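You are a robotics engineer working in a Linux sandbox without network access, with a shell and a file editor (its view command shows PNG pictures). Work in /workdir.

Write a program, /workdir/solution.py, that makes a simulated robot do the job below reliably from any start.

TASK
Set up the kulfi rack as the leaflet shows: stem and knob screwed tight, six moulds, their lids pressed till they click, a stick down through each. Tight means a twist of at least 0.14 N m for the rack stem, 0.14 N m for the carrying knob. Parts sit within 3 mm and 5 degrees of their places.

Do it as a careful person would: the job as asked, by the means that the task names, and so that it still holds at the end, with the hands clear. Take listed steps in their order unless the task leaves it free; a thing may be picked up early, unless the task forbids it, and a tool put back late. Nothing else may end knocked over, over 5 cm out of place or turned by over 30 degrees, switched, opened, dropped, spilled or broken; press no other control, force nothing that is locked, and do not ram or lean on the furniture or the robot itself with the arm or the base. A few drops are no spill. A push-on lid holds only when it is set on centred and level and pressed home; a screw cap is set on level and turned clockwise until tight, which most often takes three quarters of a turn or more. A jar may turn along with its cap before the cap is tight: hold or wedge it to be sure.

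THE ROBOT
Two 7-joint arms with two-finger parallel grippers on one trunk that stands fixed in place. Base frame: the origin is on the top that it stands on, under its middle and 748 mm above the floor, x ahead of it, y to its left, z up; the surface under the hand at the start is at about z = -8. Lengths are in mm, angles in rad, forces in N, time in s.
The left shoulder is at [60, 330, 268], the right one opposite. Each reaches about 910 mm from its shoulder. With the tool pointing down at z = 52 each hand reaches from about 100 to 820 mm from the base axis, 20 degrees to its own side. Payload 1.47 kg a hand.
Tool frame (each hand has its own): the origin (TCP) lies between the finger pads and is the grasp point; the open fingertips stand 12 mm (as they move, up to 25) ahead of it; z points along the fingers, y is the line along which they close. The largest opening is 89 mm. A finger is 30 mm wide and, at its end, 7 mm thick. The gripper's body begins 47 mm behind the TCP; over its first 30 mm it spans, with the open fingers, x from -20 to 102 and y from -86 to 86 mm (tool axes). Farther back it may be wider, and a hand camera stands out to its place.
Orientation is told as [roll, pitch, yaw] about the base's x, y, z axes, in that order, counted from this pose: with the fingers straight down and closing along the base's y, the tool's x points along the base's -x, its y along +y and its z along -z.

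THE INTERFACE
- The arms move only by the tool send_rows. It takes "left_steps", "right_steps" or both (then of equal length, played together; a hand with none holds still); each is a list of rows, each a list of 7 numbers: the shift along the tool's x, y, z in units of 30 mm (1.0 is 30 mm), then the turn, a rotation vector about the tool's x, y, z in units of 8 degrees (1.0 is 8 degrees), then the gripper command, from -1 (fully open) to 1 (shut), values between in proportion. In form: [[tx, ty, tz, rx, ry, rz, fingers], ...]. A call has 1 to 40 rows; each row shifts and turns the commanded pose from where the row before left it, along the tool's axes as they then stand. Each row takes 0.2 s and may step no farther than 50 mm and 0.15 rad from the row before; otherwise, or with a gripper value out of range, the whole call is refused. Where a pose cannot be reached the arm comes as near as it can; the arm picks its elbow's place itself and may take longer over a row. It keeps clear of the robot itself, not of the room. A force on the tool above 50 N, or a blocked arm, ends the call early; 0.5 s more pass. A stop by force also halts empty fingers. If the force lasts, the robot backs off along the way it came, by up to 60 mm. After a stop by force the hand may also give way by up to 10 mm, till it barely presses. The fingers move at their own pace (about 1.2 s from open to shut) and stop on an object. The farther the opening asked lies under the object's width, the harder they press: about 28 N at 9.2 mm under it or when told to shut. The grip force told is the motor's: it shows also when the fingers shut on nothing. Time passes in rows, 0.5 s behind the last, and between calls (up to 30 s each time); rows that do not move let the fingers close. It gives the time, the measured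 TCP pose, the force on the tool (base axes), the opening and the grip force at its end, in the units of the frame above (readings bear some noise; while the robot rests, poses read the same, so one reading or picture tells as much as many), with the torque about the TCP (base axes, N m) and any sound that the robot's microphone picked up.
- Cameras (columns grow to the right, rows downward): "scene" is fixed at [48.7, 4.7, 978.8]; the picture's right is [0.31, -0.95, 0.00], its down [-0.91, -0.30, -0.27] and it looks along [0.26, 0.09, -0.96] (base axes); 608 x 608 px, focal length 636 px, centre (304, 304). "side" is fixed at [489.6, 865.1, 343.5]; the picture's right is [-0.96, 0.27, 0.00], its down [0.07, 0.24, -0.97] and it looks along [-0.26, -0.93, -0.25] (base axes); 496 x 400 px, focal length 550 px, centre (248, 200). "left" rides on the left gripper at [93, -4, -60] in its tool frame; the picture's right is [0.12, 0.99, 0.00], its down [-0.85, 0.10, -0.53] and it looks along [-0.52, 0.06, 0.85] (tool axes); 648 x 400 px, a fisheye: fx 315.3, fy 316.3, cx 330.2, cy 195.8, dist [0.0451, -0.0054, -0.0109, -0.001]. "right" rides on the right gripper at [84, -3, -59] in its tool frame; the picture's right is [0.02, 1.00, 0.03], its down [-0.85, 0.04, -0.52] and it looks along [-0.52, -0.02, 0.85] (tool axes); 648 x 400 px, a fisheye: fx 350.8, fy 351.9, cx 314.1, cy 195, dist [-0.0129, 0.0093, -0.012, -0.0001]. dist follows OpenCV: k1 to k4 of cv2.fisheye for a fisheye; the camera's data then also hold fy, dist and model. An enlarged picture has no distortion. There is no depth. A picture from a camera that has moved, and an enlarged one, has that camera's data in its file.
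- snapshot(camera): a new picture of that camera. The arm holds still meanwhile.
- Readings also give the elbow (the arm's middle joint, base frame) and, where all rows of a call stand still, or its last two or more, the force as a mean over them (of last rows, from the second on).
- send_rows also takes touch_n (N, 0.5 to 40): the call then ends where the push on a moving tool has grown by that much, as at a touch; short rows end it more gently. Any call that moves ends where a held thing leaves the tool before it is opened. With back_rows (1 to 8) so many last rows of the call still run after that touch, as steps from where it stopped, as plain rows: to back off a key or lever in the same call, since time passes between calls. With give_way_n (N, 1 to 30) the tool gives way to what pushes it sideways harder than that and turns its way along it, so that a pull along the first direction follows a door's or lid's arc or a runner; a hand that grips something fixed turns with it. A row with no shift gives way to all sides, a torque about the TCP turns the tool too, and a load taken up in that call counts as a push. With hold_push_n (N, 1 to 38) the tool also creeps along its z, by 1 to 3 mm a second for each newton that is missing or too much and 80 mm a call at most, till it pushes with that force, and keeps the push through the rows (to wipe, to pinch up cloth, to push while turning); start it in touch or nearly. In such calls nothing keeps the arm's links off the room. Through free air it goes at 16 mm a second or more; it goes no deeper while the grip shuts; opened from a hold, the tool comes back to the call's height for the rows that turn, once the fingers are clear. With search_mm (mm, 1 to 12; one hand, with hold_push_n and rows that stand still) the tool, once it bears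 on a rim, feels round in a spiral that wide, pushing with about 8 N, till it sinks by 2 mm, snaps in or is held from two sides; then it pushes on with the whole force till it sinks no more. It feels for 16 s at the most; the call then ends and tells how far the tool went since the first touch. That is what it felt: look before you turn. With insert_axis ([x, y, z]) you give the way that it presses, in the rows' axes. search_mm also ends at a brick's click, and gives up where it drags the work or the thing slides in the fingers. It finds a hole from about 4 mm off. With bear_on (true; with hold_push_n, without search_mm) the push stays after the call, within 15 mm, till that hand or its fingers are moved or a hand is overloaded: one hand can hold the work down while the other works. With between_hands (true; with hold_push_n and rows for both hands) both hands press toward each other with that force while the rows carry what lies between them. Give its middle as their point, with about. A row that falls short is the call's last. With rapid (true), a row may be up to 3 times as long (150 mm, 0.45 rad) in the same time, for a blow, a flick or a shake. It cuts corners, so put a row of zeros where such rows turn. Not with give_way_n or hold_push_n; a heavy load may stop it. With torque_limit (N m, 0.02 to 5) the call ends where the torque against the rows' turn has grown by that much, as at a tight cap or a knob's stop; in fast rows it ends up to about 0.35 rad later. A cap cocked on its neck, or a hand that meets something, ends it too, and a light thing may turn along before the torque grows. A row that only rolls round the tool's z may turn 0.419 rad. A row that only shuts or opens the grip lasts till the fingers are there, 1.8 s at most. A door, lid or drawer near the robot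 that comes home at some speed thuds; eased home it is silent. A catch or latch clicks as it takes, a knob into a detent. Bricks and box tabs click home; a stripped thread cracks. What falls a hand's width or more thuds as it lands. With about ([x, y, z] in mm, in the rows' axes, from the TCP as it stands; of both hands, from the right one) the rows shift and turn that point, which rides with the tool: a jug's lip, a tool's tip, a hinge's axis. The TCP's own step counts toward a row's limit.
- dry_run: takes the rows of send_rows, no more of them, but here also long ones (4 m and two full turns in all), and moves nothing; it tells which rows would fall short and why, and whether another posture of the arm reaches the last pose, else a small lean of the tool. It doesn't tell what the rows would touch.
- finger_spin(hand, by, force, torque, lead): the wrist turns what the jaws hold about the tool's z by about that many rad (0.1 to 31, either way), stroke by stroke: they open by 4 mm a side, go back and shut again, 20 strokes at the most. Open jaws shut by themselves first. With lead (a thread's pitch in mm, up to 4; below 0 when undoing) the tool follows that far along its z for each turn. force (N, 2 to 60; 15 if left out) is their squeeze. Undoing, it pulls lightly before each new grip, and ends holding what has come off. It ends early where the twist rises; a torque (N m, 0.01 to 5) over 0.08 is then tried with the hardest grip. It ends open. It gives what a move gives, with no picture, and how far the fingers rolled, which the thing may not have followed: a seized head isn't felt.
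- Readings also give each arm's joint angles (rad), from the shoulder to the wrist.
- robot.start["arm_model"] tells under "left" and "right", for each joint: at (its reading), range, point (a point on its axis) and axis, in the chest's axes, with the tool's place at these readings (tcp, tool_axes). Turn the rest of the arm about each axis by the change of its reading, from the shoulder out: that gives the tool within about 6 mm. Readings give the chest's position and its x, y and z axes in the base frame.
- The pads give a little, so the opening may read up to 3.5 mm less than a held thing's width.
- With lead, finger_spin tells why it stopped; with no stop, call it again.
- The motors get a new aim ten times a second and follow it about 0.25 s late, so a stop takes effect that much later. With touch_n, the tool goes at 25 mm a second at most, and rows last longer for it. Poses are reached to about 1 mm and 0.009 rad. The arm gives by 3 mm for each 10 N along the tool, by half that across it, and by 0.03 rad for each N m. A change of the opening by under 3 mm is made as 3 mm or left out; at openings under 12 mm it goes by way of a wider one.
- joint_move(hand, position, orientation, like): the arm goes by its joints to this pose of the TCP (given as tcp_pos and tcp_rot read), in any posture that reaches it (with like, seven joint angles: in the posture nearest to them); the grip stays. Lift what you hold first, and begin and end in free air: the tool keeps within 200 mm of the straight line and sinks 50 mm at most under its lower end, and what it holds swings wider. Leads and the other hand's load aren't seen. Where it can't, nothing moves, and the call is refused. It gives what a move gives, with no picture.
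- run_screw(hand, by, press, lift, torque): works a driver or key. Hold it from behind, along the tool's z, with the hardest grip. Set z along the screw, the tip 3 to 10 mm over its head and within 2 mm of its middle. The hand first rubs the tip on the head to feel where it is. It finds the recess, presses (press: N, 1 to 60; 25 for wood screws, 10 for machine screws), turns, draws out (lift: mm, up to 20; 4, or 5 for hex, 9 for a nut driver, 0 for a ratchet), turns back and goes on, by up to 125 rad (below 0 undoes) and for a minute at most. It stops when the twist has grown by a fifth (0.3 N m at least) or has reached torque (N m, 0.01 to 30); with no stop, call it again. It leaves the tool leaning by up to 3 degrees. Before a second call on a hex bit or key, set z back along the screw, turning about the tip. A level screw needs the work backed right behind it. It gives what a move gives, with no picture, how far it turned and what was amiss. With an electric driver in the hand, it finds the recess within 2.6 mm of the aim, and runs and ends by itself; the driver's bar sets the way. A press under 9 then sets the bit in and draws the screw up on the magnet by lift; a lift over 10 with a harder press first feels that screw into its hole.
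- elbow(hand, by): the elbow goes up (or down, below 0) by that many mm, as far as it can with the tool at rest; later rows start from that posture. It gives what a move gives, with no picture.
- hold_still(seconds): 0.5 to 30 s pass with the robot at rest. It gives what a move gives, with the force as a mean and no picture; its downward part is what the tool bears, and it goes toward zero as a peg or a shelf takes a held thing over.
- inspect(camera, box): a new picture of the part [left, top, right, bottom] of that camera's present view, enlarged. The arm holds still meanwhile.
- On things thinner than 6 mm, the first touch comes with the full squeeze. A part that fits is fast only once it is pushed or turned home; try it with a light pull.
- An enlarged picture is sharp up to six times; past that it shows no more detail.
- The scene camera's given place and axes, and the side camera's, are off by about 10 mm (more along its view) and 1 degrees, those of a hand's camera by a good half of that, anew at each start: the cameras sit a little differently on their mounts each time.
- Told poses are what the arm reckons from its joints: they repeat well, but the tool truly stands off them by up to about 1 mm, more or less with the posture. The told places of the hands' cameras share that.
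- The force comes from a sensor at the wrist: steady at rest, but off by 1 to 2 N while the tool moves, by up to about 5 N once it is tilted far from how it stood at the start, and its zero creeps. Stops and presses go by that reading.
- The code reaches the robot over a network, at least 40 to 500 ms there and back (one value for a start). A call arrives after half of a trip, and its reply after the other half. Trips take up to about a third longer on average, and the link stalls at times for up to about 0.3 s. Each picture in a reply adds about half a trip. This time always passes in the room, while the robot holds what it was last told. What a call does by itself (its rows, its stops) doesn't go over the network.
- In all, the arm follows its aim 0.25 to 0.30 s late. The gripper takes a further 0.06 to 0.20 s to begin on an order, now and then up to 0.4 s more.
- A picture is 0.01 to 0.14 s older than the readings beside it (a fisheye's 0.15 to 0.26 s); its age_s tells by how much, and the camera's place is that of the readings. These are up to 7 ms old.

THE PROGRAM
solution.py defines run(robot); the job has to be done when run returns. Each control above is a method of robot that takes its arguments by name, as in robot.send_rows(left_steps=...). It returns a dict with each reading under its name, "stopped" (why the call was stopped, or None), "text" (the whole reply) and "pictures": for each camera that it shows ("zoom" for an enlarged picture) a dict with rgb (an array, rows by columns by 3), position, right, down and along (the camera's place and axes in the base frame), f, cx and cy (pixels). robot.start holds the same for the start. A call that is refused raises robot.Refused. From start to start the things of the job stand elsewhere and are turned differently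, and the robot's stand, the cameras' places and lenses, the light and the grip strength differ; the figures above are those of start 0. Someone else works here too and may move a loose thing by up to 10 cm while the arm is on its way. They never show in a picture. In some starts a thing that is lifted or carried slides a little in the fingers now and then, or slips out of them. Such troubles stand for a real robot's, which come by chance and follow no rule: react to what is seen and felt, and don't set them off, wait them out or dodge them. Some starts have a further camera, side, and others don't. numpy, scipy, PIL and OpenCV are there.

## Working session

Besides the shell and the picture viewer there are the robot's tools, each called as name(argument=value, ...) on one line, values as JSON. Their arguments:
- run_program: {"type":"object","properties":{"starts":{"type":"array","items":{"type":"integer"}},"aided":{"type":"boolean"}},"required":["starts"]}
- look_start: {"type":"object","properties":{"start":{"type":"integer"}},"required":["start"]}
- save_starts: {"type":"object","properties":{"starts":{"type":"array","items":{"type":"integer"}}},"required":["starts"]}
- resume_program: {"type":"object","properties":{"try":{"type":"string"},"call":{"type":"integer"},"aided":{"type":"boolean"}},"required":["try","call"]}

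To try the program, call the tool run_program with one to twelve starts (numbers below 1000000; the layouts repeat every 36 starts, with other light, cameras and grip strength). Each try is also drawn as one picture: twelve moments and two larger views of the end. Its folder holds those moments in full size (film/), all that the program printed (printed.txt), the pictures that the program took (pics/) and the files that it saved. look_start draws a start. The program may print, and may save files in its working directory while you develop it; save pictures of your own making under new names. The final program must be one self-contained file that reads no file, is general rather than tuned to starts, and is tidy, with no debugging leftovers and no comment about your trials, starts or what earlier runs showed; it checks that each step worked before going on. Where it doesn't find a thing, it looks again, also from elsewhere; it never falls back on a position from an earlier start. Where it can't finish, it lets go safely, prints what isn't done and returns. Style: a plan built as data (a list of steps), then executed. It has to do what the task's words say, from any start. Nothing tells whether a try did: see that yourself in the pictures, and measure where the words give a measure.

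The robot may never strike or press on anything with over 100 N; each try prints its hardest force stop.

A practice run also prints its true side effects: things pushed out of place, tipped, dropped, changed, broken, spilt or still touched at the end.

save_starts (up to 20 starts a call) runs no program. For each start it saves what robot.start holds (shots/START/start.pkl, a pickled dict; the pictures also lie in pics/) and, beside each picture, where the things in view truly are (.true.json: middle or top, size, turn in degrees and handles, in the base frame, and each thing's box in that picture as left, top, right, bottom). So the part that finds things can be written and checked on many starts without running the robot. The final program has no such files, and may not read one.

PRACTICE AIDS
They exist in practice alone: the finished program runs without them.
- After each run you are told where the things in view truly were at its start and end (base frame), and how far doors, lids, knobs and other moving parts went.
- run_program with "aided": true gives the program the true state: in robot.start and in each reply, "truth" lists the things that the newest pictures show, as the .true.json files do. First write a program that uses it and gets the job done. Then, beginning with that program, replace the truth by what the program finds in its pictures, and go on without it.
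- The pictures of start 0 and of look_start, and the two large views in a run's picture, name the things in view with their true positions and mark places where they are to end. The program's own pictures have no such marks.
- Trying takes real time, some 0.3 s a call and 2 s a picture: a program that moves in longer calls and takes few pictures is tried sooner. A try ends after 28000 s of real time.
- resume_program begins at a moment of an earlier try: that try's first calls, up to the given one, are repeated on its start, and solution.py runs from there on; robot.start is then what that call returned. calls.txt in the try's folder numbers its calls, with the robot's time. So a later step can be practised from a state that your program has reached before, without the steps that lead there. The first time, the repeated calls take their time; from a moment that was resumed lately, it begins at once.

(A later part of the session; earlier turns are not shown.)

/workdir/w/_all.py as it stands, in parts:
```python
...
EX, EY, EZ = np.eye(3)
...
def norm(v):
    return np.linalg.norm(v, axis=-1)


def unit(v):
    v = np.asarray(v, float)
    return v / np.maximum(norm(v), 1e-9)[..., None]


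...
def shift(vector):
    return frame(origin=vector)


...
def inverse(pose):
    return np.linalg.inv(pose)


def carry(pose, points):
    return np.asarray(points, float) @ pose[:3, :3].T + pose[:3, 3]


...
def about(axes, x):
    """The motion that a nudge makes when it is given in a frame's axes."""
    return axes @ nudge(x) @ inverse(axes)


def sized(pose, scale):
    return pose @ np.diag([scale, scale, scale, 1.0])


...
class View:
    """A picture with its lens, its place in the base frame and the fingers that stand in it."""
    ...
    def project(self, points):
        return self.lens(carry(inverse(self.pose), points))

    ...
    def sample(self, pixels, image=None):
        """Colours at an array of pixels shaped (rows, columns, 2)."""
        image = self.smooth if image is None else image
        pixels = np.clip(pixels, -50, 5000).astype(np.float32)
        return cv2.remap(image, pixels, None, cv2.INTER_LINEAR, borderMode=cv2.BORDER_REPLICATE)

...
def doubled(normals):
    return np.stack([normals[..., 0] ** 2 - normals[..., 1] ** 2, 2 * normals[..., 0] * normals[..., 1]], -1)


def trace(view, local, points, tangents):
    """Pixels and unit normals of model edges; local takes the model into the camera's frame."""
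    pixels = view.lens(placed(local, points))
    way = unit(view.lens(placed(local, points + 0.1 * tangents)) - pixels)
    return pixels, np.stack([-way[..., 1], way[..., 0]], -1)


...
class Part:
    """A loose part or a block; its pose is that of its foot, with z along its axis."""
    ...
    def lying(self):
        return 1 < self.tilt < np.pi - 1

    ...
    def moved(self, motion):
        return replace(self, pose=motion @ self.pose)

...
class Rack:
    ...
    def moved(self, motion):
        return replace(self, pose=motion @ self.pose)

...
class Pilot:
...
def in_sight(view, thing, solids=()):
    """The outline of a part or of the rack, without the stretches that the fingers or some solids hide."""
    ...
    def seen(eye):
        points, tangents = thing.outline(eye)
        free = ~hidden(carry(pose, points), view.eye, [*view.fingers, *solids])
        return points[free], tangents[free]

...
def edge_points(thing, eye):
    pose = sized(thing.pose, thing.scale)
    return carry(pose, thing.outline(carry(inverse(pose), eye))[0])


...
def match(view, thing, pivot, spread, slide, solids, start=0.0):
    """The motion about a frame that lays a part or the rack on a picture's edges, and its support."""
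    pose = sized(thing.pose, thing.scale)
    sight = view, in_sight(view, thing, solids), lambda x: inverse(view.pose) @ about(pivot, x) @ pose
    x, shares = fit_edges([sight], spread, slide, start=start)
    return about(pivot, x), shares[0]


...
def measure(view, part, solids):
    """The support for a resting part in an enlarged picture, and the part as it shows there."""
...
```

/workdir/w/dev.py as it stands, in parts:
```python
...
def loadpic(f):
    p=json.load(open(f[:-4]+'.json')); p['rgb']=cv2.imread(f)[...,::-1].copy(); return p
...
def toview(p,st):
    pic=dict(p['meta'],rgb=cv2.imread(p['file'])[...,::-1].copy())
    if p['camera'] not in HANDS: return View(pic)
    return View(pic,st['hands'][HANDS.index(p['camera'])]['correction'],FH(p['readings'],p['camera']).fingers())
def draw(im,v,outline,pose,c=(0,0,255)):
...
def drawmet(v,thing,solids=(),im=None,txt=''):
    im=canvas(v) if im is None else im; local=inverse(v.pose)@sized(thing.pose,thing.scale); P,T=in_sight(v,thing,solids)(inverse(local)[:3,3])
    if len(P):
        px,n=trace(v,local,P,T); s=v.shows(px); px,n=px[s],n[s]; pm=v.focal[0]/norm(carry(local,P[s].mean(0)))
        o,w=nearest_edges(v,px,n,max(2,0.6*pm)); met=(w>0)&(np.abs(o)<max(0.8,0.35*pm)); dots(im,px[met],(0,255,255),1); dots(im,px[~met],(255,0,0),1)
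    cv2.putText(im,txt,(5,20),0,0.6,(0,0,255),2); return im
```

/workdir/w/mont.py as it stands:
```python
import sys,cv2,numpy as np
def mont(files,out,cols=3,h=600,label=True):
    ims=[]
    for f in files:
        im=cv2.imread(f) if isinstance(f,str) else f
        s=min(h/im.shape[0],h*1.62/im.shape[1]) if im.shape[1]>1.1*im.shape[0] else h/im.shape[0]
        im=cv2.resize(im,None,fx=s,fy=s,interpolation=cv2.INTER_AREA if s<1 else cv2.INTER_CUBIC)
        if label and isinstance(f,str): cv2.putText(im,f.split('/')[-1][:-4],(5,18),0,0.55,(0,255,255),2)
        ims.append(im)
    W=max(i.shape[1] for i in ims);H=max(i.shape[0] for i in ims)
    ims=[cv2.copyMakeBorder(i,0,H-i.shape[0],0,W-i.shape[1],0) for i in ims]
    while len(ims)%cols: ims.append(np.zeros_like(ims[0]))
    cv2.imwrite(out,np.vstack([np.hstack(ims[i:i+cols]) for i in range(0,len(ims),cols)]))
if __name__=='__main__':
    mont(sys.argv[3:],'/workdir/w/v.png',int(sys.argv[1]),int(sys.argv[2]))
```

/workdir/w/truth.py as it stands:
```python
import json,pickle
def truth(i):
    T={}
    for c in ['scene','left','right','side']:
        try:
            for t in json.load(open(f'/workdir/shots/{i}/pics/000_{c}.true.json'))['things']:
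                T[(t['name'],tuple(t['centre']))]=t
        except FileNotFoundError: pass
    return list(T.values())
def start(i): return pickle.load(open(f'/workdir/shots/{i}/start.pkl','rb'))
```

```bash
cd /workdir && cat src/i_handle.py src/z_run.py
```

```text
# ---------------------------------------------------------------- handling parts

# Groups of leans that a hand may have from the axis of what it holds, from the most natural on.
LEANS = ((0.0, 0.13, 0.26), (0.4, -0.25, -0.5), (-0.7, -0.85, -1.0), (-1.15, -1.3, -np.pi / 2))
ANY_LEANS = LEANS + ((1.2, np.pi / 2, 1.8), (-1.8, -2.1, -2.4, 2.1), (np.pi, -2.8))
BANKS = (-0.25, 0.25, -0.5, 0.5)    # how far from one side a lying part may be taken
SPARES = (14, 7)    # how much wider than a part the fingers open
PICK_RISE = 100 * EZ
TOUCH = 4.0


def steepest(poses):
    """Of some tool poses, the one that points down the most."""
    return poses[poses[:, 2, 2].argmin()]


class Handler:
    """Takes parts up and puts them down."""

    def __init__(self, scout):
        self.scout, self.pilot, self.world, self.hands = scout, scout.pilot, scout.world, scout.hands
        self.failures = []      # tool poses at which a part couldn't be taken

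    def holder(self):
        return next((hand for hand in self.hands if hand.held), None)

    def failures_at(self, part):
        return [pose for pose in self.failures if norm(pose[:3, 3] - part.on_axis(part.hold.height)) < 35]

    def approach(self, hand, part, poses, rise, bonus=0.0, things=None):
        """The best station for taking or leaving a part at one of some tool poses, or None."""
        things = self.world.things(part) if things is None else things
        bonus -= 20 * sum((poses[:, :3, 1] @ failure[:3, 1]) ** 8 for failure in self.failures_at(part))
        for spare in SPARES:
            balls = hand.balls(part.width, part.width + spare)
            station = self.pilot.station(hand, poses, rise, balls, things, bonus + 0.5 * spare, -1 if hand.held else 1)
            if station:
                return replace(station, part=part, opening=part.width + spare)
        return None

    def reach(self, choose, what):
        station = self.pilot.go(choose)
        if station is None:
            raise NoWay(f"{what} can't be reached")
        return station

    def grasp(self, hand, part, lean, bank=0.0, things=None):
        """A station for taking a part with some lean and bank: as deep as the ground allows, or with the very tips."""
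        poses, palm = part.pose @ SPINS @ part.grip(lean), hand.palm()
        if gap_to_solids(placed(poses[:1], palm), palm[:, 3], part.solids())[0] < 5:
            return None
        poses, spot = [steepest(poses)] if part.lying else poses, part.on_axis(part.hold.height)
        ground = self.world.ground(spot) + 1.5
        if spot[2] < ground + 4 and part.lying and abs(poses[0][2, 0]) > 0.15:
            return None
        banked = part.pose @ turn(EZ * bank) @ inverse(part.pose)
        stations = (self.approach(hand, part, banked @ [kept_above(pose, part.width, floor) for pose in poses],
                                  banked[:3, :3] @ PICK_RISE, -cost - 20 * abs(bank), things)
                    for floor, cost in ((ground, 0), (spot[2] - 3, 12)) if floor >= ground)
        return next(filter(None, stations), None)

    def choose_pick(self, parts, delivery, groups=LEANS, banks=(0.0,)):
        """A station at the first of some parts that can be taken with a grip for which delivery has a station too."""
        onward = lru_cache(lambda hand, lean: delivery(hand, parts[0].grip(lean)))

        def rated(hand, part, lean, bank):
            station = self.grasp(hand, part, lean, bank)
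            then = station and onward(hand, lean)
            return then and replace(station, merit=station.merit + then.merit)

        stations = (best(itertools.starmap(rated, itertools.product(self.hands, [part], leans, banks)))
                    for leans in groups for part in parts)
        return next(filter(None, stations), None)

    def descend(self, station, goal):
        """Bring the open fingers down round a part; round one that lies they may bear lightly on the ground."""
        hand, part, up = station.hand, station.part, unit(station.rise)
        hand.move(shift(up * (part.hold.depth + 28 + part.lying * part.shape.radius)) @ goal, stride=10)
        touched = hand.feel(shift(-4.5 * up * part.lying) @ goal, TOUCH + 1)
        if up @ (hand.pose - goal)[:3, 3] > 3 + part.lying:
            station.withdraw()
            raise Trouble(f"the fingers met something on their way to the {part.kind}")
        if touched and part.lying:
            hand.move(shift(-2 * EZ) @ hand.pose)

    def pick(self, station):
        """From its hover, take a loose part up."""
        hand, part = station.hand, station.part
        grip = inverse(part.pose) @ station.pose
        hand.grip(station.opening)
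        hand.move(shift(0.6 * station.rise) @ station.pose)
        hand.settle()
        try:
            if not self.scout.examine(hand, part, LIKELY):
                raise Trouble(f"the {part.kind} isn't where it was")
            self.descend(station, part.pose @ grip)
            hand.grip(0)
            if not hand.spans(part):
                raise Trouble(f"the fingers missed the {part.kind}")
        except Trouble:
            self.failures.append(station.pose)
            self.release(station)
            self.scout.lose(hand, part)
            raise
        self.world.loose.remove(part)
        hand.held = part.moved(inverse(hand.pose))
        station.withdraw()
        self.check_grip(hand)

    def berths(self, part, tilt, height, reserved):
        """Poses a little over free spots of the mat, for leaving a part at a tilt and taking it by its top later."""
        world, rest = self.world, part.shape.rest(tilt, part.scale)
        laid = [Part(part.kind, shift(spot + height * EZ) @ spin @ rest, part.scale)
                for spot in world.free_spots(part, reserved) for spin in SPINS[::2]]
        lean = -np.pi / 2 if part.kind == "stick" else -0.7
        return [there.pose for there in laid
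                if not tilt or any(self.grasp(hand, there, lean, things=world.things(part)) for hand in self.hands)]

    def landings(self, part, reserved=()):
        """For each way to leave a part, the best first, what gives the station for it from a hand and its grip."""
        def landing(berths, hand, grip):
            turned = inverse(berths[0]) @ steepest(berths[0] @ SPINS @ grip)
            return self.approach(hand, part, berths @ turned, PICK_RISE)

        ways = [(tilt, 3) for tilt in part.shape.tilts if tilt < np.pi]
        ways = (self.berths(part, tilt, height, reserved) for tilt, height in ways + [(max(ways)[0], 20)])
        return (partial(landing, berths) for berths in ways if berths)

    def put_down(self, station):
        """From its hover, set the held part down, and see how it comes to rest."""
        hand = station.hand
        hand.move(shift(20 * EZ) @ station.pose)
        hand.feel(shift(-12 * EZ) @ station.pose, TOUCH)
        self.check_grip(hand)
        self.scout.lost_near = hand.load.middle
        self.release(station)
        self.scout.survey()

    def unload(self, reserved=()):
        """Put down what a hand holds, if anything."""
        hand = self.holder()
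        if hand:
            stations = (self.pilot.go(partial(landing, hand, inverse(hand.held.pose)))
                        for landing in self.landings(hand.held, reserved))
            station = next(filter(None, stations), None)
            if station is None:
                raise NoWay("no free place can be reached")
            self.put_down(station)

    def set_aside(self, parts, reserved=()):
        """Move one of some parts to a roomy place, and leave it upright if one grip can turn it so far."""
        for banks, part in itertools.product([(0.0,), BANKS], parts):
            for landing in self.landings(part, reserved):
                for part.taken_at in range(len(part.shape.holds)):
                    station = self.pilot.go(partial(self.choose_pick, [part], landing, ANY_LEANS, banks))
                    if station:
                        print("  aside", station.hand.name, station.pose[:3, 3], "lean %.2f" % angle_between(station.pose[:3, 2], -part.pose[:3, 2]), "open %.0f" % station.opening)  # DEV
                        self.pick(station)
                        return self.unload(reserved)
            part.taken_at = 0
        raise NoWay(f"no {parts[0].kind} can be reached")

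    @staticmethod
    def check_grip(hand):
        if not hand.spans(hand.held):
            raise Trouble(f"the {hand.held.kind} has slipped out")

    @staticmethod
    def release(station):
        station.hand.grip(station.opening)
        station.hand.held = None
        station.withdraw()

    def recover(self):
        """After a trouble, note whether a part has left the fingers, and over what place."""
        hand = self.holder()
        if hand:
            hand.settle()
            if not hand.spans(hand.held):
                self.scout.lost_near, hand.held = hand.load.middle, None


# ---------------------------------------------------------------- the job

TRIES, REPEATS = 10, 4
FIT_ERRORS = (ValueError, cv2.error)    # raised where a picture holds too little to fit a model to


class Job:
    """The actions that the plan is made of."""

    def __init__(self, robot):
        link = Link(robot)
        self.hands = [Hand(link, name) for name in HANDS]
        self.world = World()
        self.pilot = Pilot(self.hands, self.world)
        self.scout = Scout(link, self.pilot)
        self.handler = Handler(self.scout)
        self.fitter = Fitter(self.handler)

    def plan(self):
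        """The steps in their order, as (name, action, arguments...)."""
        pilot, scout, fitter, seats = self.pilot, self.scout, self.fitter, range(len(SEATS))
        return [
            ("find the mat", scout.spot_mat),
            *((f"clear the {hand.name} hand from the view", pilot.choose_parking, hand) for hand in self.hands),
            *((f"measure the rack with the {hand.name} hand", scout.calibrate, hand) for hand in self.hands),
            ("find the parts", scout.survey),
            ("set the stem on", fitter.set_on, "stem"),
            ("screw the stem tight", fitter.screw_tight, "stem"),
            ("set the knob on", fitter.set_on, "knob"),
            ("screw the knob tight", fitter.screw_tight, "knob"),
            ("stand the rack firmly on the mat", fitter.steady),
            *((f"put mould {seat + 1} in", fitter.set_on, "mould", seat) for seat in seats),
            *(step for seat in seats for step in ((f"set lid {seat + 1} on", fitter.set_on, "lid", seat),
                                                  (f"click lid {seat + 1} home", fitter.press_home, seat))),
            *((f"put stick {seat + 1} in", fitter.set_on, "stick", seat) for seat in seats),
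        ]

    def ending(self):
        """The steps that follow however far the plan got."""
        return [("leave nothing in the hands", self.handler.unload), ("take the hands clear", self.pilot.park)]

    def attempt(self, name, action, *arguments):
        """Do a step, and again after a trouble that doesn't keep coming back; tells whether it was done."""
        troubles = []
        while len(troubles) < TRIES and all(troubles.count(trouble) < REPEATS for trouble in troubles):
            try:
                self.handler.recover()
                action(*arguments)
                dev_state(self, name)  # DEV
                return True
            except (Trouble, *FIT_ERRORS) as trouble:
                troubles.append(str(trouble))
                print(f"{name}: {trouble}")
        return False


def run(robot):
    job = Job(robot)
    to_do = job.plan()
    to_do = dev_plan(job, to_do)  # DEV
    while to_do and job.attempt(*to_do[0]):
        to_do.pop(0)
    to_do += [step for step in job.ending() if not job.attempt(*step)]
    print("Not done: " + "; ".join(name for name, *_ in to_do) if to_do else "The kulfi rack is set up.")
```

```bash
cd /workdir && cat src/j_assemble.py
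```

```text
# ---------------------------------------------------------------- assembling

@dataclass(frozen=True)
class Joint:
    """How a part goes onto the rack; heights are those of the part over its place."""
    host: str       # the part that it goes onto, unless that is the rack itself
    entry: float    # where it may first touch
    rest: float     # it is in once it stands lower than this
    probes: tuple = (0, 0)      # how far off its place it is tried in turn, the way that the camera judges worst


JOINTS = {"stem": Joint(None, 14, 7), "knob": Joint("stem", 12, 9.5), "mould": Joint(None, 38, 2.5),
          "lid": Joint("mould", 7, 4.5), "stick": Joint("lid", 87, 20, (0, 0, 4, -4, 8, -8))}
SIGHTING_GAP = 28       # from a held part to its host while both are measured
THREAD_PITCH = 1.0
SNUG, TIGHT, TIGHT_ENOUGH = 0.07, 0.25, 0.19    # twists in N m
HELD_PRESS, FINGERTIP_PRESS = 26, 38            # forces on a lid
SPRING = 0.3            # how far the arm gives along the tool, in mm for each newton


def twisted(reply):
    """Whether a call ended at its torque limit."""
    if reply["stopped"] and "torque" not in reply["stopped"]:
        raise Trouble(reply["stopped"])
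    return bool(reply["stopped"])


def sits(part, goal, height):
    """Whether a part stands over its goal, and at most so high."""
    offset = (part.middle - goal.middle) @ goal.pose[:3, :3]
    return (norm(offset[:2]) < 4 and offset[2] < height * goal.scale
            and angle_between(part.pose[:3, 2], goal.pose[:3, 2]) < 0.06 + 0.01 * height)


def rolls(angle, stride, push=0.0):
    """Steps that advance along the tool by push and then roll about it."""
    count = max(1, int(np.ceil(abs(angle) / stride)))
    return [(0, 0, push, 0, 0, 0)] + [(0, 0, 0, 0, 0, angle / count)] * count


class Fitter:
    """Puts parts onto the rack and makes them fast."""

    def __init__(self, handler):
        self.handler, self.scout, self.pilot, self.world = handler, handler.scout, handler.pilot, handler.world
        self.clicked = set()

    def delivery(self, kind, seat, hand, grip):
        """A station at which a hand with some grip brings a part to its place."""
        goal = self.world.rack.member(kind, seat)
        rise = goal.pose[:3, 2] * (JOINTS[kind].entry * goal.scale + SIGHTING_GAP + 25)
        return self.handler.approach(hand, goal, goal.pose @ SPINS @ grip, rise)

    def fetch(self, kind, seat):
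        """Have a part of a kind in a grip with which it can be brought to its place; gives the hand."""
        world, handler, delivery = self.world, self.handler, partial(self.delivery, kind, seat)
        hand = handler.holder()
        if hand and (hand.held.kind, hand.held.taken_at) == (kind, 0) and delivery(hand, inverse(hand.held.pose)):
            return hand
        handler.unload()
        for _ in range(4):
            parts = sorted(world.parts(kind), key=lambda part: (len(handler.failures_at(part)), part.tilt > 1,
                                                                norm(part.middle - world.rack.top)))
            if not parts:
                raise Trouble(f"no {kind} was found")
            station = self.pilot.go(partial(handler.choose_pick, parts, delivery))
            if station:
                print("  pick", station.hand.name, station.pose[:3, 3], "lean %.2f" % angle_between(station.pose[:3, 2], -station.part.pose[:3, 2]), "open %.0f" % station.opening)  # DEV
                handler.pick(station)
                return station.hand
            self.make_reachable(parts)
        raise Trouble(f"no grip on a {kind} leads to its place")

    def make_reachable(self, parts):
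        """Move one of some parts to a roomy place, or else the rack away from one that lies close beside it."""
        world, part = self.world, parts[0]
        try:
            self.handler.set_aside(parts)
        except NoWay:
            gaps = world.off_rack(part)
            if not (world.rack.fitted and part in world.loose and gaps.min() < HAND_ROOM and gaps.max() > 0):
                raise
            self.move_rack([part])
            self.scout.lose(self.pilot.working, part)

    def sight(self, hand, seat):
        """Measure the held part and what it goes onto in one picture; gives the part as it is to stand."""
        rack, kind = self.world.rack, hand.held.kind
        goal = rack.member(kind, seat)
        host = JOINTS[kind].host and rack.member(JOINTS[kind].host, seat)
        view = hand.look(np.vstack([edge_points(part, hand.eye) for part in (hand.load, host) if part]), 8)
        share, seen = measure_held(view, hand.load, hand.pose)
        dev_note("held", part=(kind, hand.load.pose), seen=seen.pose, share=share)  # DEV
        print("   held foot", (inverse(hand.pose) @ seen.pose - hand.held.pose)[:3, 3], "turn %.1f" % np.degrees(angle_between(seen.pose[:3, 2], hand.load.pose[:3, 2])), "share %.2f" % share)  # DEV
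        if share > LIKELY:
            hand.held = seen.moved(inverse(hand.pose))
        if not host:
            return goal
        motion, share = match(view, host, shift(host.top), (2, 2, 0.5, 0.003, 0.003, 0.003), 3, hand.load.solids())
        dev_note("host", part=(host.kind, host.pose), seen=motion @ host.pose, share=share)  # DEV
        print("   host", host.moved(motion).top - host.top, "share %.2f" % share)  # DEV
        return goal.moved(motion) if share > LIKELY else goal

    def insert(self, station, seat):
        """From the hover, lower the held part into its place till it rests there."""
        hand, joint, axis = station.hand, JOINTS[station.part.kind], unit(station.rise)
        entry = joint.entry * self.world.scale

        def over(goal, height):
            return shift(axis * height) @ onto(hand.load.pose, goal.pose) @ hand.pose

        hand.move(over(self.world.rack.member(station.part.kind, seat), entry + SIGHTING_GAP))
        hand.settle()
        goal = self.sight(hand, seat)
        for last, probe in zip((None, *joint.probes), joint.probes):
            aside = shift(probe * unit(np.cross(axis, hand.pose[:3, 1])))
            if probe != last:
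                hand.move(aside @ over(goal, entry + 8), tolerance=1.2, stride=10)
            hand.feel(aside @ over(goal, -3), TOUCH)
            self.handler.check_grip(hand)
            height = axis @ (hand.load.pose - goal.pose)[:3, 3]
            print("   rests at %.1f" % height, hand.reading("ft_force"))  # DEV
            if height < joint.rest * self.world.scale:
                return
        station.withdraw()
        raise Trouble(f"the {goal.kind} stuck {height:.0f} mm over its place")

    @staticmethod
    def press(station, force):
        """Push on from a touch, with up to a force."""
        station.hand.feel(shift(-(SPRING * force + 7) * unit(station.rise)) @ station.hand.pose, force, stride=1)

    def accept(self, hand, kind, seat):
        """Note a part as fitted if a hand's camera shows it in its place, and as loose if it only stands near it."""
        rack = self.world.rack
        goal, seen = rack.member(kind, seat), rack.member(kind, seat)
        if self.scout.examine(hand, seen, SURE[kind] - 0.1):
            if sits(seen, goal, JOINTS[kind].rest):
                rack.fitted.append((kind, seat))
            else:
                self.world.add(seen)
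        return (kind, seat) in rack.fitted

    def look_at_place(self, kind, seat):
        """Bring a camera to face a place on the rack from outside; gives the hand."""
        goal = self.world.rack.member(kind, seat)
        hand = self.scout.face(self.handler.hands, goal.top, 220, SLANTED, rotvec(goal.pose)[2])
        if hand is None:
            raise NoWay(f"the place of the {kind} can't be seen")
        return hand

    def set_on(self, kind, seat=None):
        """Bring a part to its place on the rack; a lid is pressed while it is still held."""
        scout, handler = self.scout, self.handler
        if kind in scout.missing() and not handler.holder():
            if self.accept(self.look_at_place(kind, seat), kind, seat):
                return
            if scout.lost_near is not None or not self.world.parts(kind):
                scout.survey()
        hand = self.fetch(kind, seat)
        station = handler.reach(partial(self.delivery, kind, seat, hand, inverse(hand.held.pose)), "its place")
        hand.settle()
        handler.check_grip(hand)
        if not scout.track_rack(hand):
            scout.regain_rack(hand)
            station = handler.reach(partial(self.delivery, kind, seat, hand, inverse(hand.held.pose)), "its place")
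        if norm(self.world.rack.member(kind, seat).top - station.part.top) > 4:
            raise Trouble("the rack has been moved")
        clicks = hand.link.clicks
        self.insert(station, seat)
        if kind == "lid":
            self.press(station, HELD_PRESS)
        handler.release(station)
        hand.settle()
        if kind == "lid" and hand.link.clicks > clicks:
            self.clicked.add(seat)
        if not self.accept(hand, kind, seat):
            scout.lost_near = station.part.middle
            raise Trouble(f"the {kind} isn't seen in its place")

    def roll_room(self, hand, way):
        """How far a hand can roll where it is: clockwise for a way of 1, back for -1. The whole arm joins in."""
        arm, q, balls = hand.arm, hand.joints[None], hand.balls(hand.width)
        angles = np.arange(0, arm.high[6] - 0.25 - way * arm.side * q[0, 6], 0.1)[1:]
        for angle in angles:
            q = np.vstack([q, arm.solve((arm.tool(q[0]) @ turn(EZ * way * angle))[None], q[-1:], 2)[0]])
        solids = self.world.fixtures() + self.world.things(self.world.rack)
        spare = np.minimum.reduce([gap_to_solids(placed(arm.tool(q), balls), balls[:, 3], solids) - 10,
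                                   self.pilot.arm_gaps(hand, q, balls) - 5])
        return way * 0.1 * np.cumprod(spare[1:] > min(0, spare[0] - 2)).sum()

    def take_by(self, kind):
        """Bring a hand down round the stem or the knob on the rack, along its axis; gives the station."""
        world, handler = self.world, self.handler
        part = world.rack.member(kind, None)
        poses, rise = part.pose @ SPINS @ part.grip(0), 70 * part.pose[:3, 2]
        station = handler.reach(lambda: best(handler.approach(hand, part, poses, rise, things=world.things(world.rack))
                                             for hand in handler.hands), f"the {kind}")
        hand = station.hand
        hand.grip(station.opening)
        hand.settle()
        seen = replace(part)
        if not self.scout.examine(hand, seen, LIKELY, world.rack):
            self.scout.regain_rack(hand)
            raise Trouble(f"the {kind} isn't where it was")
        height = part.hold.height
        handler.descend(station, shift(seen.on_axis(height) - part.on_axis(height)) @ station.pose)
        return station

    def wind(self, station):
        """Turn what stands between the fingers clockwise, stroke by stroke, till it is tight."""
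        hand, snug, pushes = station.hand, False, itertools.cycle((12, 18, 8))
        for _ in range(24):
            hand.send(rolls(max(self.roll_room(hand, -1), -0.8 if snug else -np.inf), 0.41, -0.7))
            room, zero = self.roll_room(hand, 1), hand.twist
            hand.grip(0)
            if not hand.spans(station.part):
                raise Trouble(f"the fingers missed the {station.part.kind}")
            if snug:
                push = SPRING * next(pushes)
                if twisted(hand.send(rolls(min(room, 0.5), 0.04, push), torque_limit=TIGHT)):
                    return
                print("   slow twist %.2f" % (hand.twist - zero), hand.reading("ft_force"))  # DEV
                if hand.twist - zero > TIGHT_ENOUGH:
                    return
                snug = hand.twist - zero > SNUG
                hand.send(rolls(0, 1, 0.7 - push))
            else:
                push = 0.7 + THREAD_PITCH * room / (2 * np.pi)
                snug = twisted(hand.send(rolls(room, 0.41, push), torque_limit=SNUG))
                print("   stroke %.1f z %.1f twist %.2f" % (room, hand.pose[2, 3], hand.twist - zero), hand.reading("ft_force"))  # DEV
            hand.grip(station.part.width + 10)
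        raise Trouble(f"the {station.part.kind} doesn't come tight")

    def work_on(self, kind, action):
        """Do something with a hand round the stem or the knob, let go, and see where the rack stands then."""
        station = self.take_by(kind)
        try:
            action(station)
        finally:
            self.handler.release(station)
            station.hand.settle()
            if not self.scout.track_rack(station.hand):
                self.scout.regain_rack(station.hand)

    def is_down(self, hand, kind, seat, height):
        """Whether a hand's camera shows a fitted part at most so high over its place."""
        rack = self.world.rack
        seen = rack.member(kind, seat)
        return self.scout.examine(hand, seen, LIKELY, rack) and sits(seen, rack.member(kind, seat), height)

    def screw_tight(self, kind):
        self.work_on(kind, self.wind)
        if not self.is_down(self.pilot.working, kind, None, 2.5):
            raise Trouble(f"the {kind} isn't seen to be down")

    def carry_rack(self, place, station):
        hand, rack = station.hand, self.world.rack
        hand.grip(0)
        grip = inverse(rack.pose) @ hand.pose
        above, there = (onto(rack.pose, shift((*spot[:2], place[2]))) @ hand.pose for spot in (rack.pose[:3, 3], place))
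        try:
            hand.move(shift(10 * EZ) @ above, stride=4)
            hand.move(shift(10 * EZ) @ there, stride=12)
            hand.feel(shift(-4 * EZ) @ there, TOUCH + 3, stride=2)
        finally:
            rack.pose = hand.pose @ inverse(grip)

    def move_rack(self, away_from=()):
        """Clear the way and carry the rack, by its knob or else its stem, to a firm place away from some parts."""
        world = self.world
        self.handler.unload()
        place, in_way = world.room_for_rack(away_from)
        print("  steady", world.footing(), place - world.rack.pose[:3, 3], [part.kind for part in in_way])  # DEV
        for part in in_way:
            self.handler.set_aside([part], [post(shift(place), PLATE_RADIUS * world.scale, 0, 50)])
        self.work_on("knob" if ("knob", None) in world.rack.fitted else "stem", partial(self.carry_rack, place))

    def steady(self):
        """Carry the rack farther onto the mat, if it would tip over the mat's edge under a push."""
        for _ in range(3):
            if self.world.footing() > -6:
                return
            self.move_rack()
        raise Trouble("the rack still overhangs the mat's edge")

    def press_home(self, seat):
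        """Press a lid with the fingertips if it hasn't clicked yet."""
        if seat in self.clicked:
            return
        lid, opening = self.world.rack.member("lid", seat), 14
        height = lid.shape.height * lid.scale + fingertip(opening) + 8
        poses = lid.pose @ SPINS @ shift(EZ * height) @ turn(EX * np.pi)
        station = self.handler.reach(lambda: best(
            self.pilot.station(hand, poses, 60 * lid.pose[:3, 2], hand.balls(opening), self.world.things())
            for hand in self.handler.hands), "the lid")
        hand, clicks = station.hand, station.hand.link.clicks
        hand.grip(opening)
        try:
            hand.move(station.pose)
            hand.feel(shift(-12 * lid.pose[:3, 2]) @ station.pose, TOUCH)
            self.press(station, FINGERTIP_PRESS)
        finally:
            station.withdraw()
        if hand.link.clicks == clicks and not self.is_down(self.look_at_place("lid", seat), "lid", seat, 1):
            raise Trouble("the lid didn't click")
```

```bash
cd /workdir/w && cat > t69.py <<'EOF'
from dev import *
import t60, t68, time
def refine2(views, part, pivot, spread, solids, count, grains, wt, cap):
    pose, dice, best = sized(part.pose, part.scale), np.random.default_rng(0), np.zeros((1, 6))
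    outlines = [in_sight(view, part, solids)(carry(inverse(pose), view.eye)) for view in views]
    total = sum(len(edge_points(part, view.eye)) + len(points) for view, (points, _) in zip(views, outlines)) / 2
    for k, grain in enumerate(grains):
        x = np.vstack([best, np.resize(best, (count, 6)) + 0.45 ** k * dice.normal(size=(count, 6))])
        motions, scores = about(pivot, x * spread), -0.002 * norm(x) ** 2
        for view, (points, tangents) in zip(views, outlines):
            if len(points):
                pixels, normals = trace(view, inverse(view.pose) @ motions @ pose, points, tangents)
                edges = view.edges(grain * view.focal[0] / norm(view.eye - part.middle))
                scores += np.sum(view.sample(pixels, edges) * doubled(normals), (1, 2)) / total
                if wt:
                    inner = 0.8*pixels+0.2*pixels.mean(1,keepdims=True)
                    scores += wt*np.minimum(np.log(view.sample(inner)+2)@(.5,-1,.5)-cap,0).mean(1)
        best = x[np.argsort(-scores)[:12]]
    return scores.max(), best[0] * spread
cases=[]
for i,r in enumerate(t60.rec):
    if r[2]['share']>0.55:
        run,p,k,st=r; cases.append(('%d %s'%(i,run[9:]),toview(p,st),Part('mould',k['seen'],st['rack'][1])))
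cases=cases[::max(1,len(cases)//12)]
for z,g in ((464,t68.lying(361.5,302.8,np.arctan2(.86,-.51))),(522,t68.lying(329.5,331.5,np.radians(-142))),(579,t68.lying(329.5,331.5,np.radians(-142)))):
    g=Part('mould',g.pose,g.scale); v=View(loadpic(t68.D+'%d_zoom.png'%z),t68.st['hands'][0]['correction']); cases.append((str(z),v,measure(v,g,[])[1]))
print(len(cases))
half=int(sys.argv[1])
for name,v,true in cases[half::2]:
    side=unit(np.cross(true.pose[:3,2],EZ)); out=[]
    for wt,cap in ((0,0),(0.5,-0.05),(1,-0.05),(2,-0.05)):
        row=''
        for s,a,y in ((8,3,.05),(-8,-3,-.05),(12,0,0),(-12,0,0)):
            g=true.moved(about(shift(true.middle),np.r_[s*side+a*true.pose[:3,2]*(1,1,0),0,0,y])); pivot=shift(g.middle)
            _,x=refine2([v],g,pivot,(9,9,1,.02,.02,.08),[],2500,(1.5,1,.6,.4,.4),wt,cap); sh,seen=measure(v,g.moved(about(pivot,x)),[])
            e=norm(seen.middle-true.middle); row+='+' if e<2.5 and sh>0.6 else 'o' if e<2.5 else 'X' if sh>0.6 else '-'
        out.append(row)
    print(name,'%.2f'%measure(v,true,[])[0],' '.join(out),flush=True)
EOF
export OMP_NUM_THREADS=1; (timeout 560 python t69.py 0 > o0.txt 2>&1 &) ; timeout 560 python t69.py 1 > o1.txt 2>&1; sleep 5; cat o0.txt o1.txt
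```

```text
16
1 102 0.89 ---- ---- ---- ----
38 76 0.75 ++X+ X+X+ ++++ +-++
46 79 0.95 -+-- -+-+ ++++ ++++
54 98 0.91 ++++ ++++ ++++ ++++
77 117 0.87 ++-+ ++-+ ++-+ ++-+
98 134 0.87 ++++ ++++ ++++ ----
108 141 0.88 ++++ ++++ ++++ ----
522 0.64 ---+ -+-+ -+-+ ++++
16
5 102 0.83 ---- ---+ +--+ ++++
42 76 0.76 ooo+ +o++ XXXX XXXX
50 98 0.86 X+++ ---- ---- ----
72 112 0.76 +-+- +-++ +-++ +-+-
93 134 0.91 ++++ ++++ ++++ ++++
103 138 0.87 ---- +--- +-++ ++++
464 0.89 ++++ ++++ ++++ ++++
579 0.29 oooo oooo oooo oooo
```

```bash
cd /workdir/w && sed -i 's/^half=int(sys.argv\[1\])/half=int(sys.argv[1]) if len(sys.argv)>1 else 99/' t69.py && cat > t70.py <<'EOF'
from t69 import *
A=[];B=[]
for name,v,true in cases:
    t=np.log(v.smooth+2)@np.float32([.5,-1,.5]); px=v.project(edge_points(true,v.eye))
    ti=v.sample((0.8*px+0.2*px.mean(0))[None],t)[0]; to=v.sample((1.2*px-0.2*px.mean(0))[None],t)[0]
    print(name,np.percentile(ti,(10,50,90)),np.percentile(to,(10,50,90)))
    a=cv2.resize(drawmet(v,true,txt=name),(230,230),interpolation=cv2.INTER_AREA); b=cv2.resize(cv2.cvtColor(np.clip(200+400*t,0,255).astype(np.uint8),cv2.COLOR_GRAY2BGR),(230,230),interpolation=cv2.INTER_AREA)
    A.append(np.vstack([a,b]))
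cv2.imwrite('m6.png',np.vstack([np.hstack(A[:8]),np.hstack(A[8:16])]))
EOF
OMP_NUM_THREADS=1 python t70.py
```

```text
16
1 102 [-0.09 -0.08 -0.06] [-0.33 -0.04 -0.03]
5 102 [-0.25 -0.14 -0.05] [-0.35 -0.32 -0.3 ]
38 76 [-0.1  -0.04 -0.02] [-0.05  0.02  0.04]
42 76 [-0.31 -0.05 -0.02] [-0.27 -0.25 -0.23]
46 79 [-0.16 -0.12 -0.01] [-0.29 -0.27 -0.25]
50 98 [-0.39  0.    0.01] [-0.33  0.01  0.04]
54 98 [-0.25 -0.05 -0.  ] [-0.32 -0.31 -0.28]
72 112 [-0.09 -0.08 -0.07] [-0.39 -0.08 -0.08]
77 117 [0.01 0.04 0.3 ] [-0.23  0.01  0.02]
93 134 [-0.07 -0.03 -0.01] [-0.25  0.03  0.04]
98 134 [-0.31 -0.03 -0.02] [-0.26  0.02  0.03]
103 138 [-0.22 -0.11 -0.02] [-0.33 -0.31 -0.28]
108 141 [-0.28 -0.11 -0.01] [-0.35 -0.31 -0.21]
464 [-0.18 -0.14 -0.01] [-0.31 -0.3  -0.29]
522 [-0.21 -0.07 -0.  ] [-0.31 -0.3  -0.27]
579 [-0.17 -0.08 -0.  ] [-0.31 -0.3  -0.27]
```

View /workdir/w/m6.png

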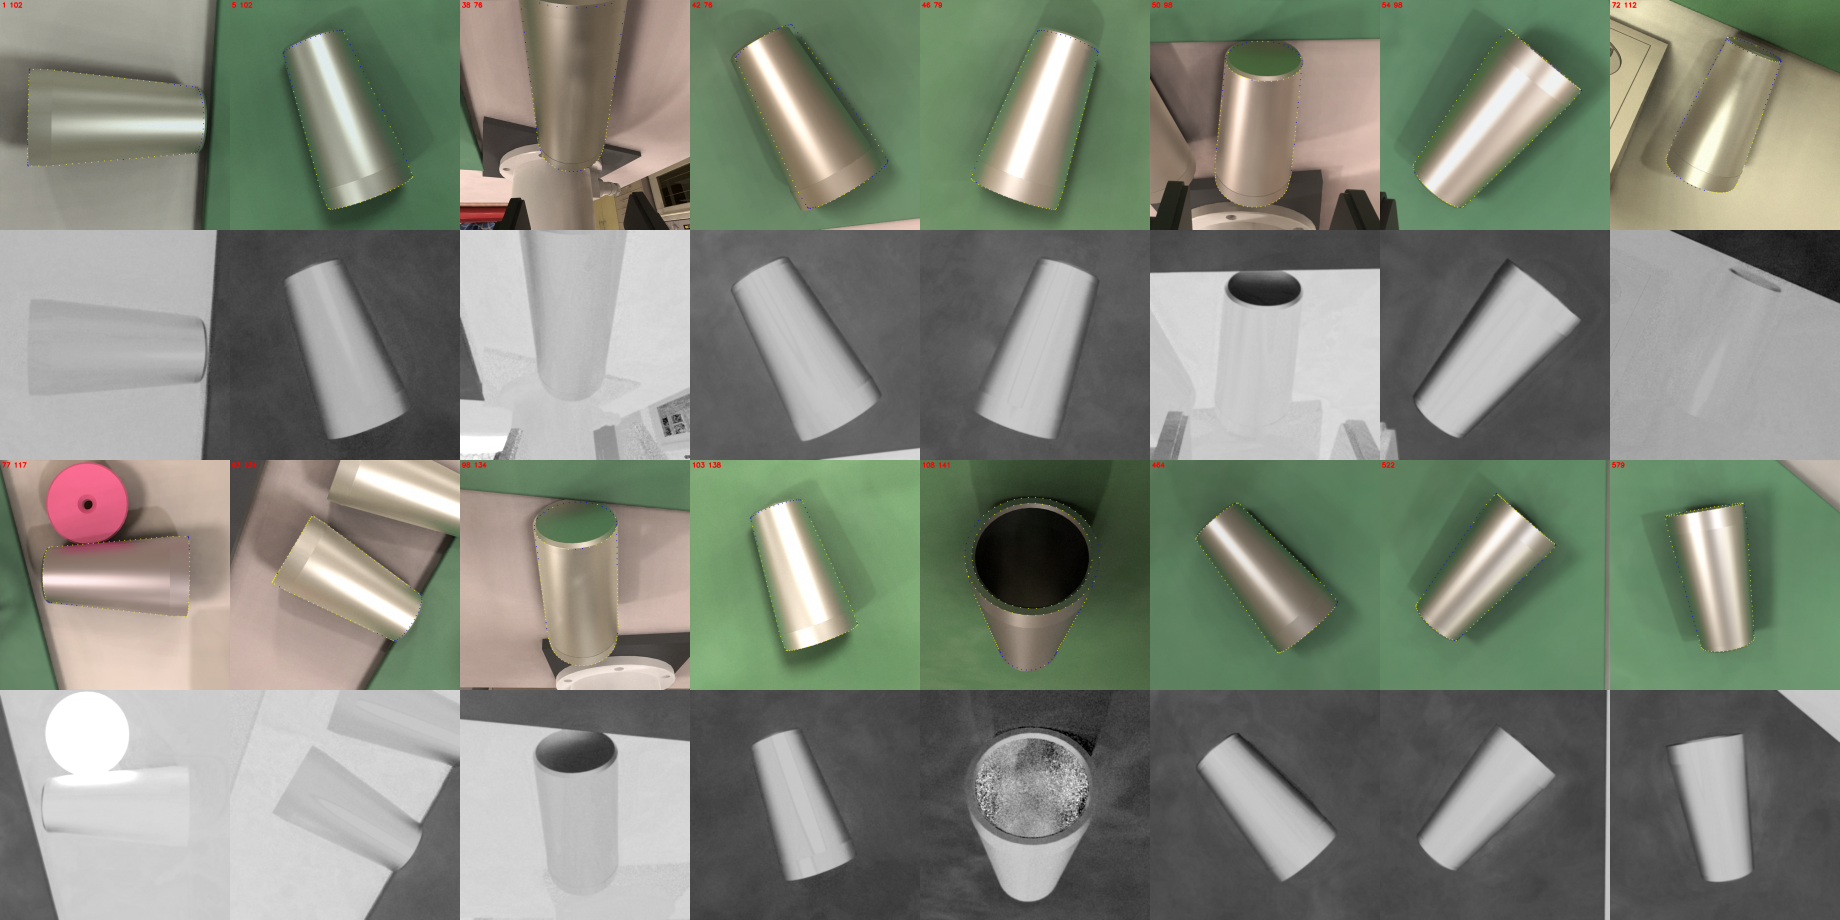

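```bash
cd /workdir/w && cat > t71.py <<'EOF'
import sys; H=int(sys.argv.pop())
from t69 import *
for name,v,true in [c for c in cases if c[0].split()[0] in ('5','42','46','103','464','522','579','54')][H::2]:
    side=unit(np.cross(true.pose[:3,2],EZ))
    for wt,cap in ((2,-0.05),(3,-0.05),(3,-0.15)):
        row=[]
        for s,a,y in ((8,3,.05),(-8,-3,-.05),(12,0,0),(-12,0,0)):
            g=true.moved(about(shift(true.middle),np.r_[s*side+a*true.pose[:3,2]*(1,1,0),0,0,y])); pivot=shift(g.middle)
            _,x=refine2([v],g,pivot,(9,9,1,.02,.02,.08),[],2500,(1.5,1,.6,.4,.4),wt,cap); p=g.moved(about(pivot,x)); sh,seen=measure(v,p,[])
            m,s0=match(v,p,shift(p.middle),(2,2,1.5,.02,.02,.05),0,[])
            row.append('%4.1f>%4.1f %.2f|%4.1f %.2f'%(side@(p.middle-true.middle),side@(seen.middle-true.middle),sh,side@(p.moved(m).middle-true.middle),s0))
        print(name,wt,cap,'   '.join(row),flush=True)
EOF
export OMP_NUM_THREADS=1; (timeout 560 python t71.py 0 > o0.txt 2>&1 &) ; timeout 560 python t71.py 1 > o1.txt 2>&1; sleep 8; cat o0.txt o1.txt
```

```text
16
5 102 2 -0.05  0.0> 0.1 0.86| 0.1 0.86    0.1> 0.1 0.84| 0.1 0.84    0.1> 0.1 0.85| 0.1 0.85   -0.0> 0.1 0.84| 0.1 0.84
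5 102 3 -0.05  0.1> 0.1 0.82| 0.1 0.82    0.1> 0.1 0.80| 0.1 0.80    0.1> 0.1 0.85| 0.1 0.85    0.1> 0.1 0.83| 0.1 0.83
5 102 3 -0.15  0.1> 0.1 0.85| 0.1 0.85    0.1> 0.1 0.80| 0.1 0.80    0.1> 0.1 0.85| 0.1 0.85    0.1> 0.1 0.86| 0.1 0.86
46 79 2 -0.05  0.1> 0.0 0.95| 0.0 0.95    0.1> 0.1 0.95| 0.1 0.95    0.2> 0.0 0.95| 0.0 0.95    0.0> 0.0 0.95| 0.0 0.95
46 79 3 -0.05  0.1> 0.1 0.95| 0.1 0.95    0.1> 0.1 0.95| 0.1 0.95    0.1> 0.1 0.95| 0.1 0.95    0.1> 0.0 0.95| 0.0 0.95
46 79 3 -0.15  0.1> 0.1 0.95| 0.1 0.95    0.0> 0.1 0.95| 0.1 0.95    0.0> 0.0 0.95| 0.0 0.95    0.0> 0.0 0.95| 0.0 0.95
103 138 2 -0.05  0.0> 0.1 0.86| 0.1 0.86   -0.1> 0.1 0.89| 0.1 0.89   -0.0> 0.1 0.88| 0.1 0.88   -0.1> 0.1 0.87| 0.1 0.87
103 138 3 -0.05 -0.0> 0.1 0.86| 0.1 0.86   -0.0> 0.1 0.87| 0.1 0.87    0.1> 0.1 0.88| 0.1 0.88   -0.1> 0.1 0.89| 0.1 0.89
103 138 3 -0.15  0.0> 0.1 0.88| 0.1 0.88    0.1> 0.1 0.86| 0.1 0.86   -0.0> 0.1 0.88| 0.1 0.88    0.0> 0.1 0.88| 0.1 0.88
522 2 -0.05 -0.0>-0.0 0.63|-0.0 0.62    0.1> 0.0 0.66| 0.0 0.64   -0.0> 0.0 0.66| 0.0 0.64    0.0>-0.0 0.64|-0.0 0.62
522 3 -0.05  0.1> 0.0 0.64| 0.0 0.63    0.1> 0.0 0.63| 0.0 0.62    0.0> 0.0 0.66| 0.0 0.62    0.0> 0.0 0.64|-0.0 0.62
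522 3 -0.15  0.0> 0.0 0.67| 0.0 0.65    0.1> 0.0 0.67| 0.0 0.65    0.1> 0.0 0.66|-0.0 0.64    0.1>-0.0 0.64|-0.0 0.62
16
42 76 2 -0.05  3.1> 3.0 0.78| 3.0 0.78    3.1> 3.0 0.78| 3.0 0.78    3.1> 3.0 0.77| 3.0 0.77    3.0> 3.0 0.77| 3.0 0.77
42 76 3 -0.05  3.1> 3.0 0.77| 3.0 0.77    3.0> 3.0 0.76| 3.0 0.76    3.0> 3.0 0.78| 3.0 0.78    3.1> 3.0 0.78| 3.0 0.78
42 76 3 -0.15  3.1> 3.0 0.78| 3.0 0.78    3.1> 3.0 0.77| 3.0 0.77    3.1> 3.0 0.76| 3.0 0.76    3.1> 3.1 0.77| 3.1 0.77
54 98 2 -0.05  0.1> 0.1 0.90| 0.1 0.90    0.1> 0.1 0.93| 0.1 0.93    0.0> 0.1 0.89| 0.1 0.89    0.1> 0.1 0.94| 0.1 0.94
54 98 3 -0.05  0.1> 0.1 0.92| 0.1 0.92    0.1> 0.1 0.90| 0.1 0.90    0.2> 0.1 0.89| 0.1 0.89    0.2> 0.1 0.94| 0.1 0.94
54 98 3 -0.15  0.1> 0.1 0.92| 0.1 0.92    0.1> 0.1 0.92| 0.1 0.92    0.2> 0.1 0.94| 0.1 0.94    0.1> 0.1 0.90| 0.1 0.90
464 2 -0.05  0.1> 0.0 0.88| 0.0 0.88    0.1> 0.0 0.89| 0.0 0.89    0.1> 0.0 0.89| 0.0 0.89    0.0> 0.0 0.87| 0.0 0.87
464 3 -0.05  0.1> 0.0 0.87| 0.0 0.87    0.1> 0.0 0.89| 0.0 0.89    0.1> 0.0 0.89| 0.0 0.89    0.1> 0.0 0.89| 0.0 0.89
464 3 -0.15  0.1> 0.0 0.89| 0.0 0.89    0.1> 0.0 0.88| 0.0 0.88    0.1> 0.0 0.89| 0.0 0.89    0.1> 0.0 0.89| 0.0 0.89
579 2 -0.05 -0.0>-1.4 0.29|-0.1 0.73   -0.1>-1.4 0.29|-0.1 0.73   -0.0>-1.4 0.29|-0.1 0.76   -0.0>-1.4 0.29|-0.1 0.73
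579 3 -0.05 -0.0>-1.4 0.30|-0.1 0.73   -0.0>-1.4 0.30|-0.1 0.73    0.0>-1.4 0.29|-0.1 0.74   -0.0>-1.4 0.29|-0.1 0.73
579 3 -0.15  0.1>-0.1 0.73|-0.1 0.73   -0.0>-1.4 0.29|-0.1 0.73   -0.1>-1.4 0.30|-0.1 0.73    0.0>-1.4 0.29|-0.1 0.73
```

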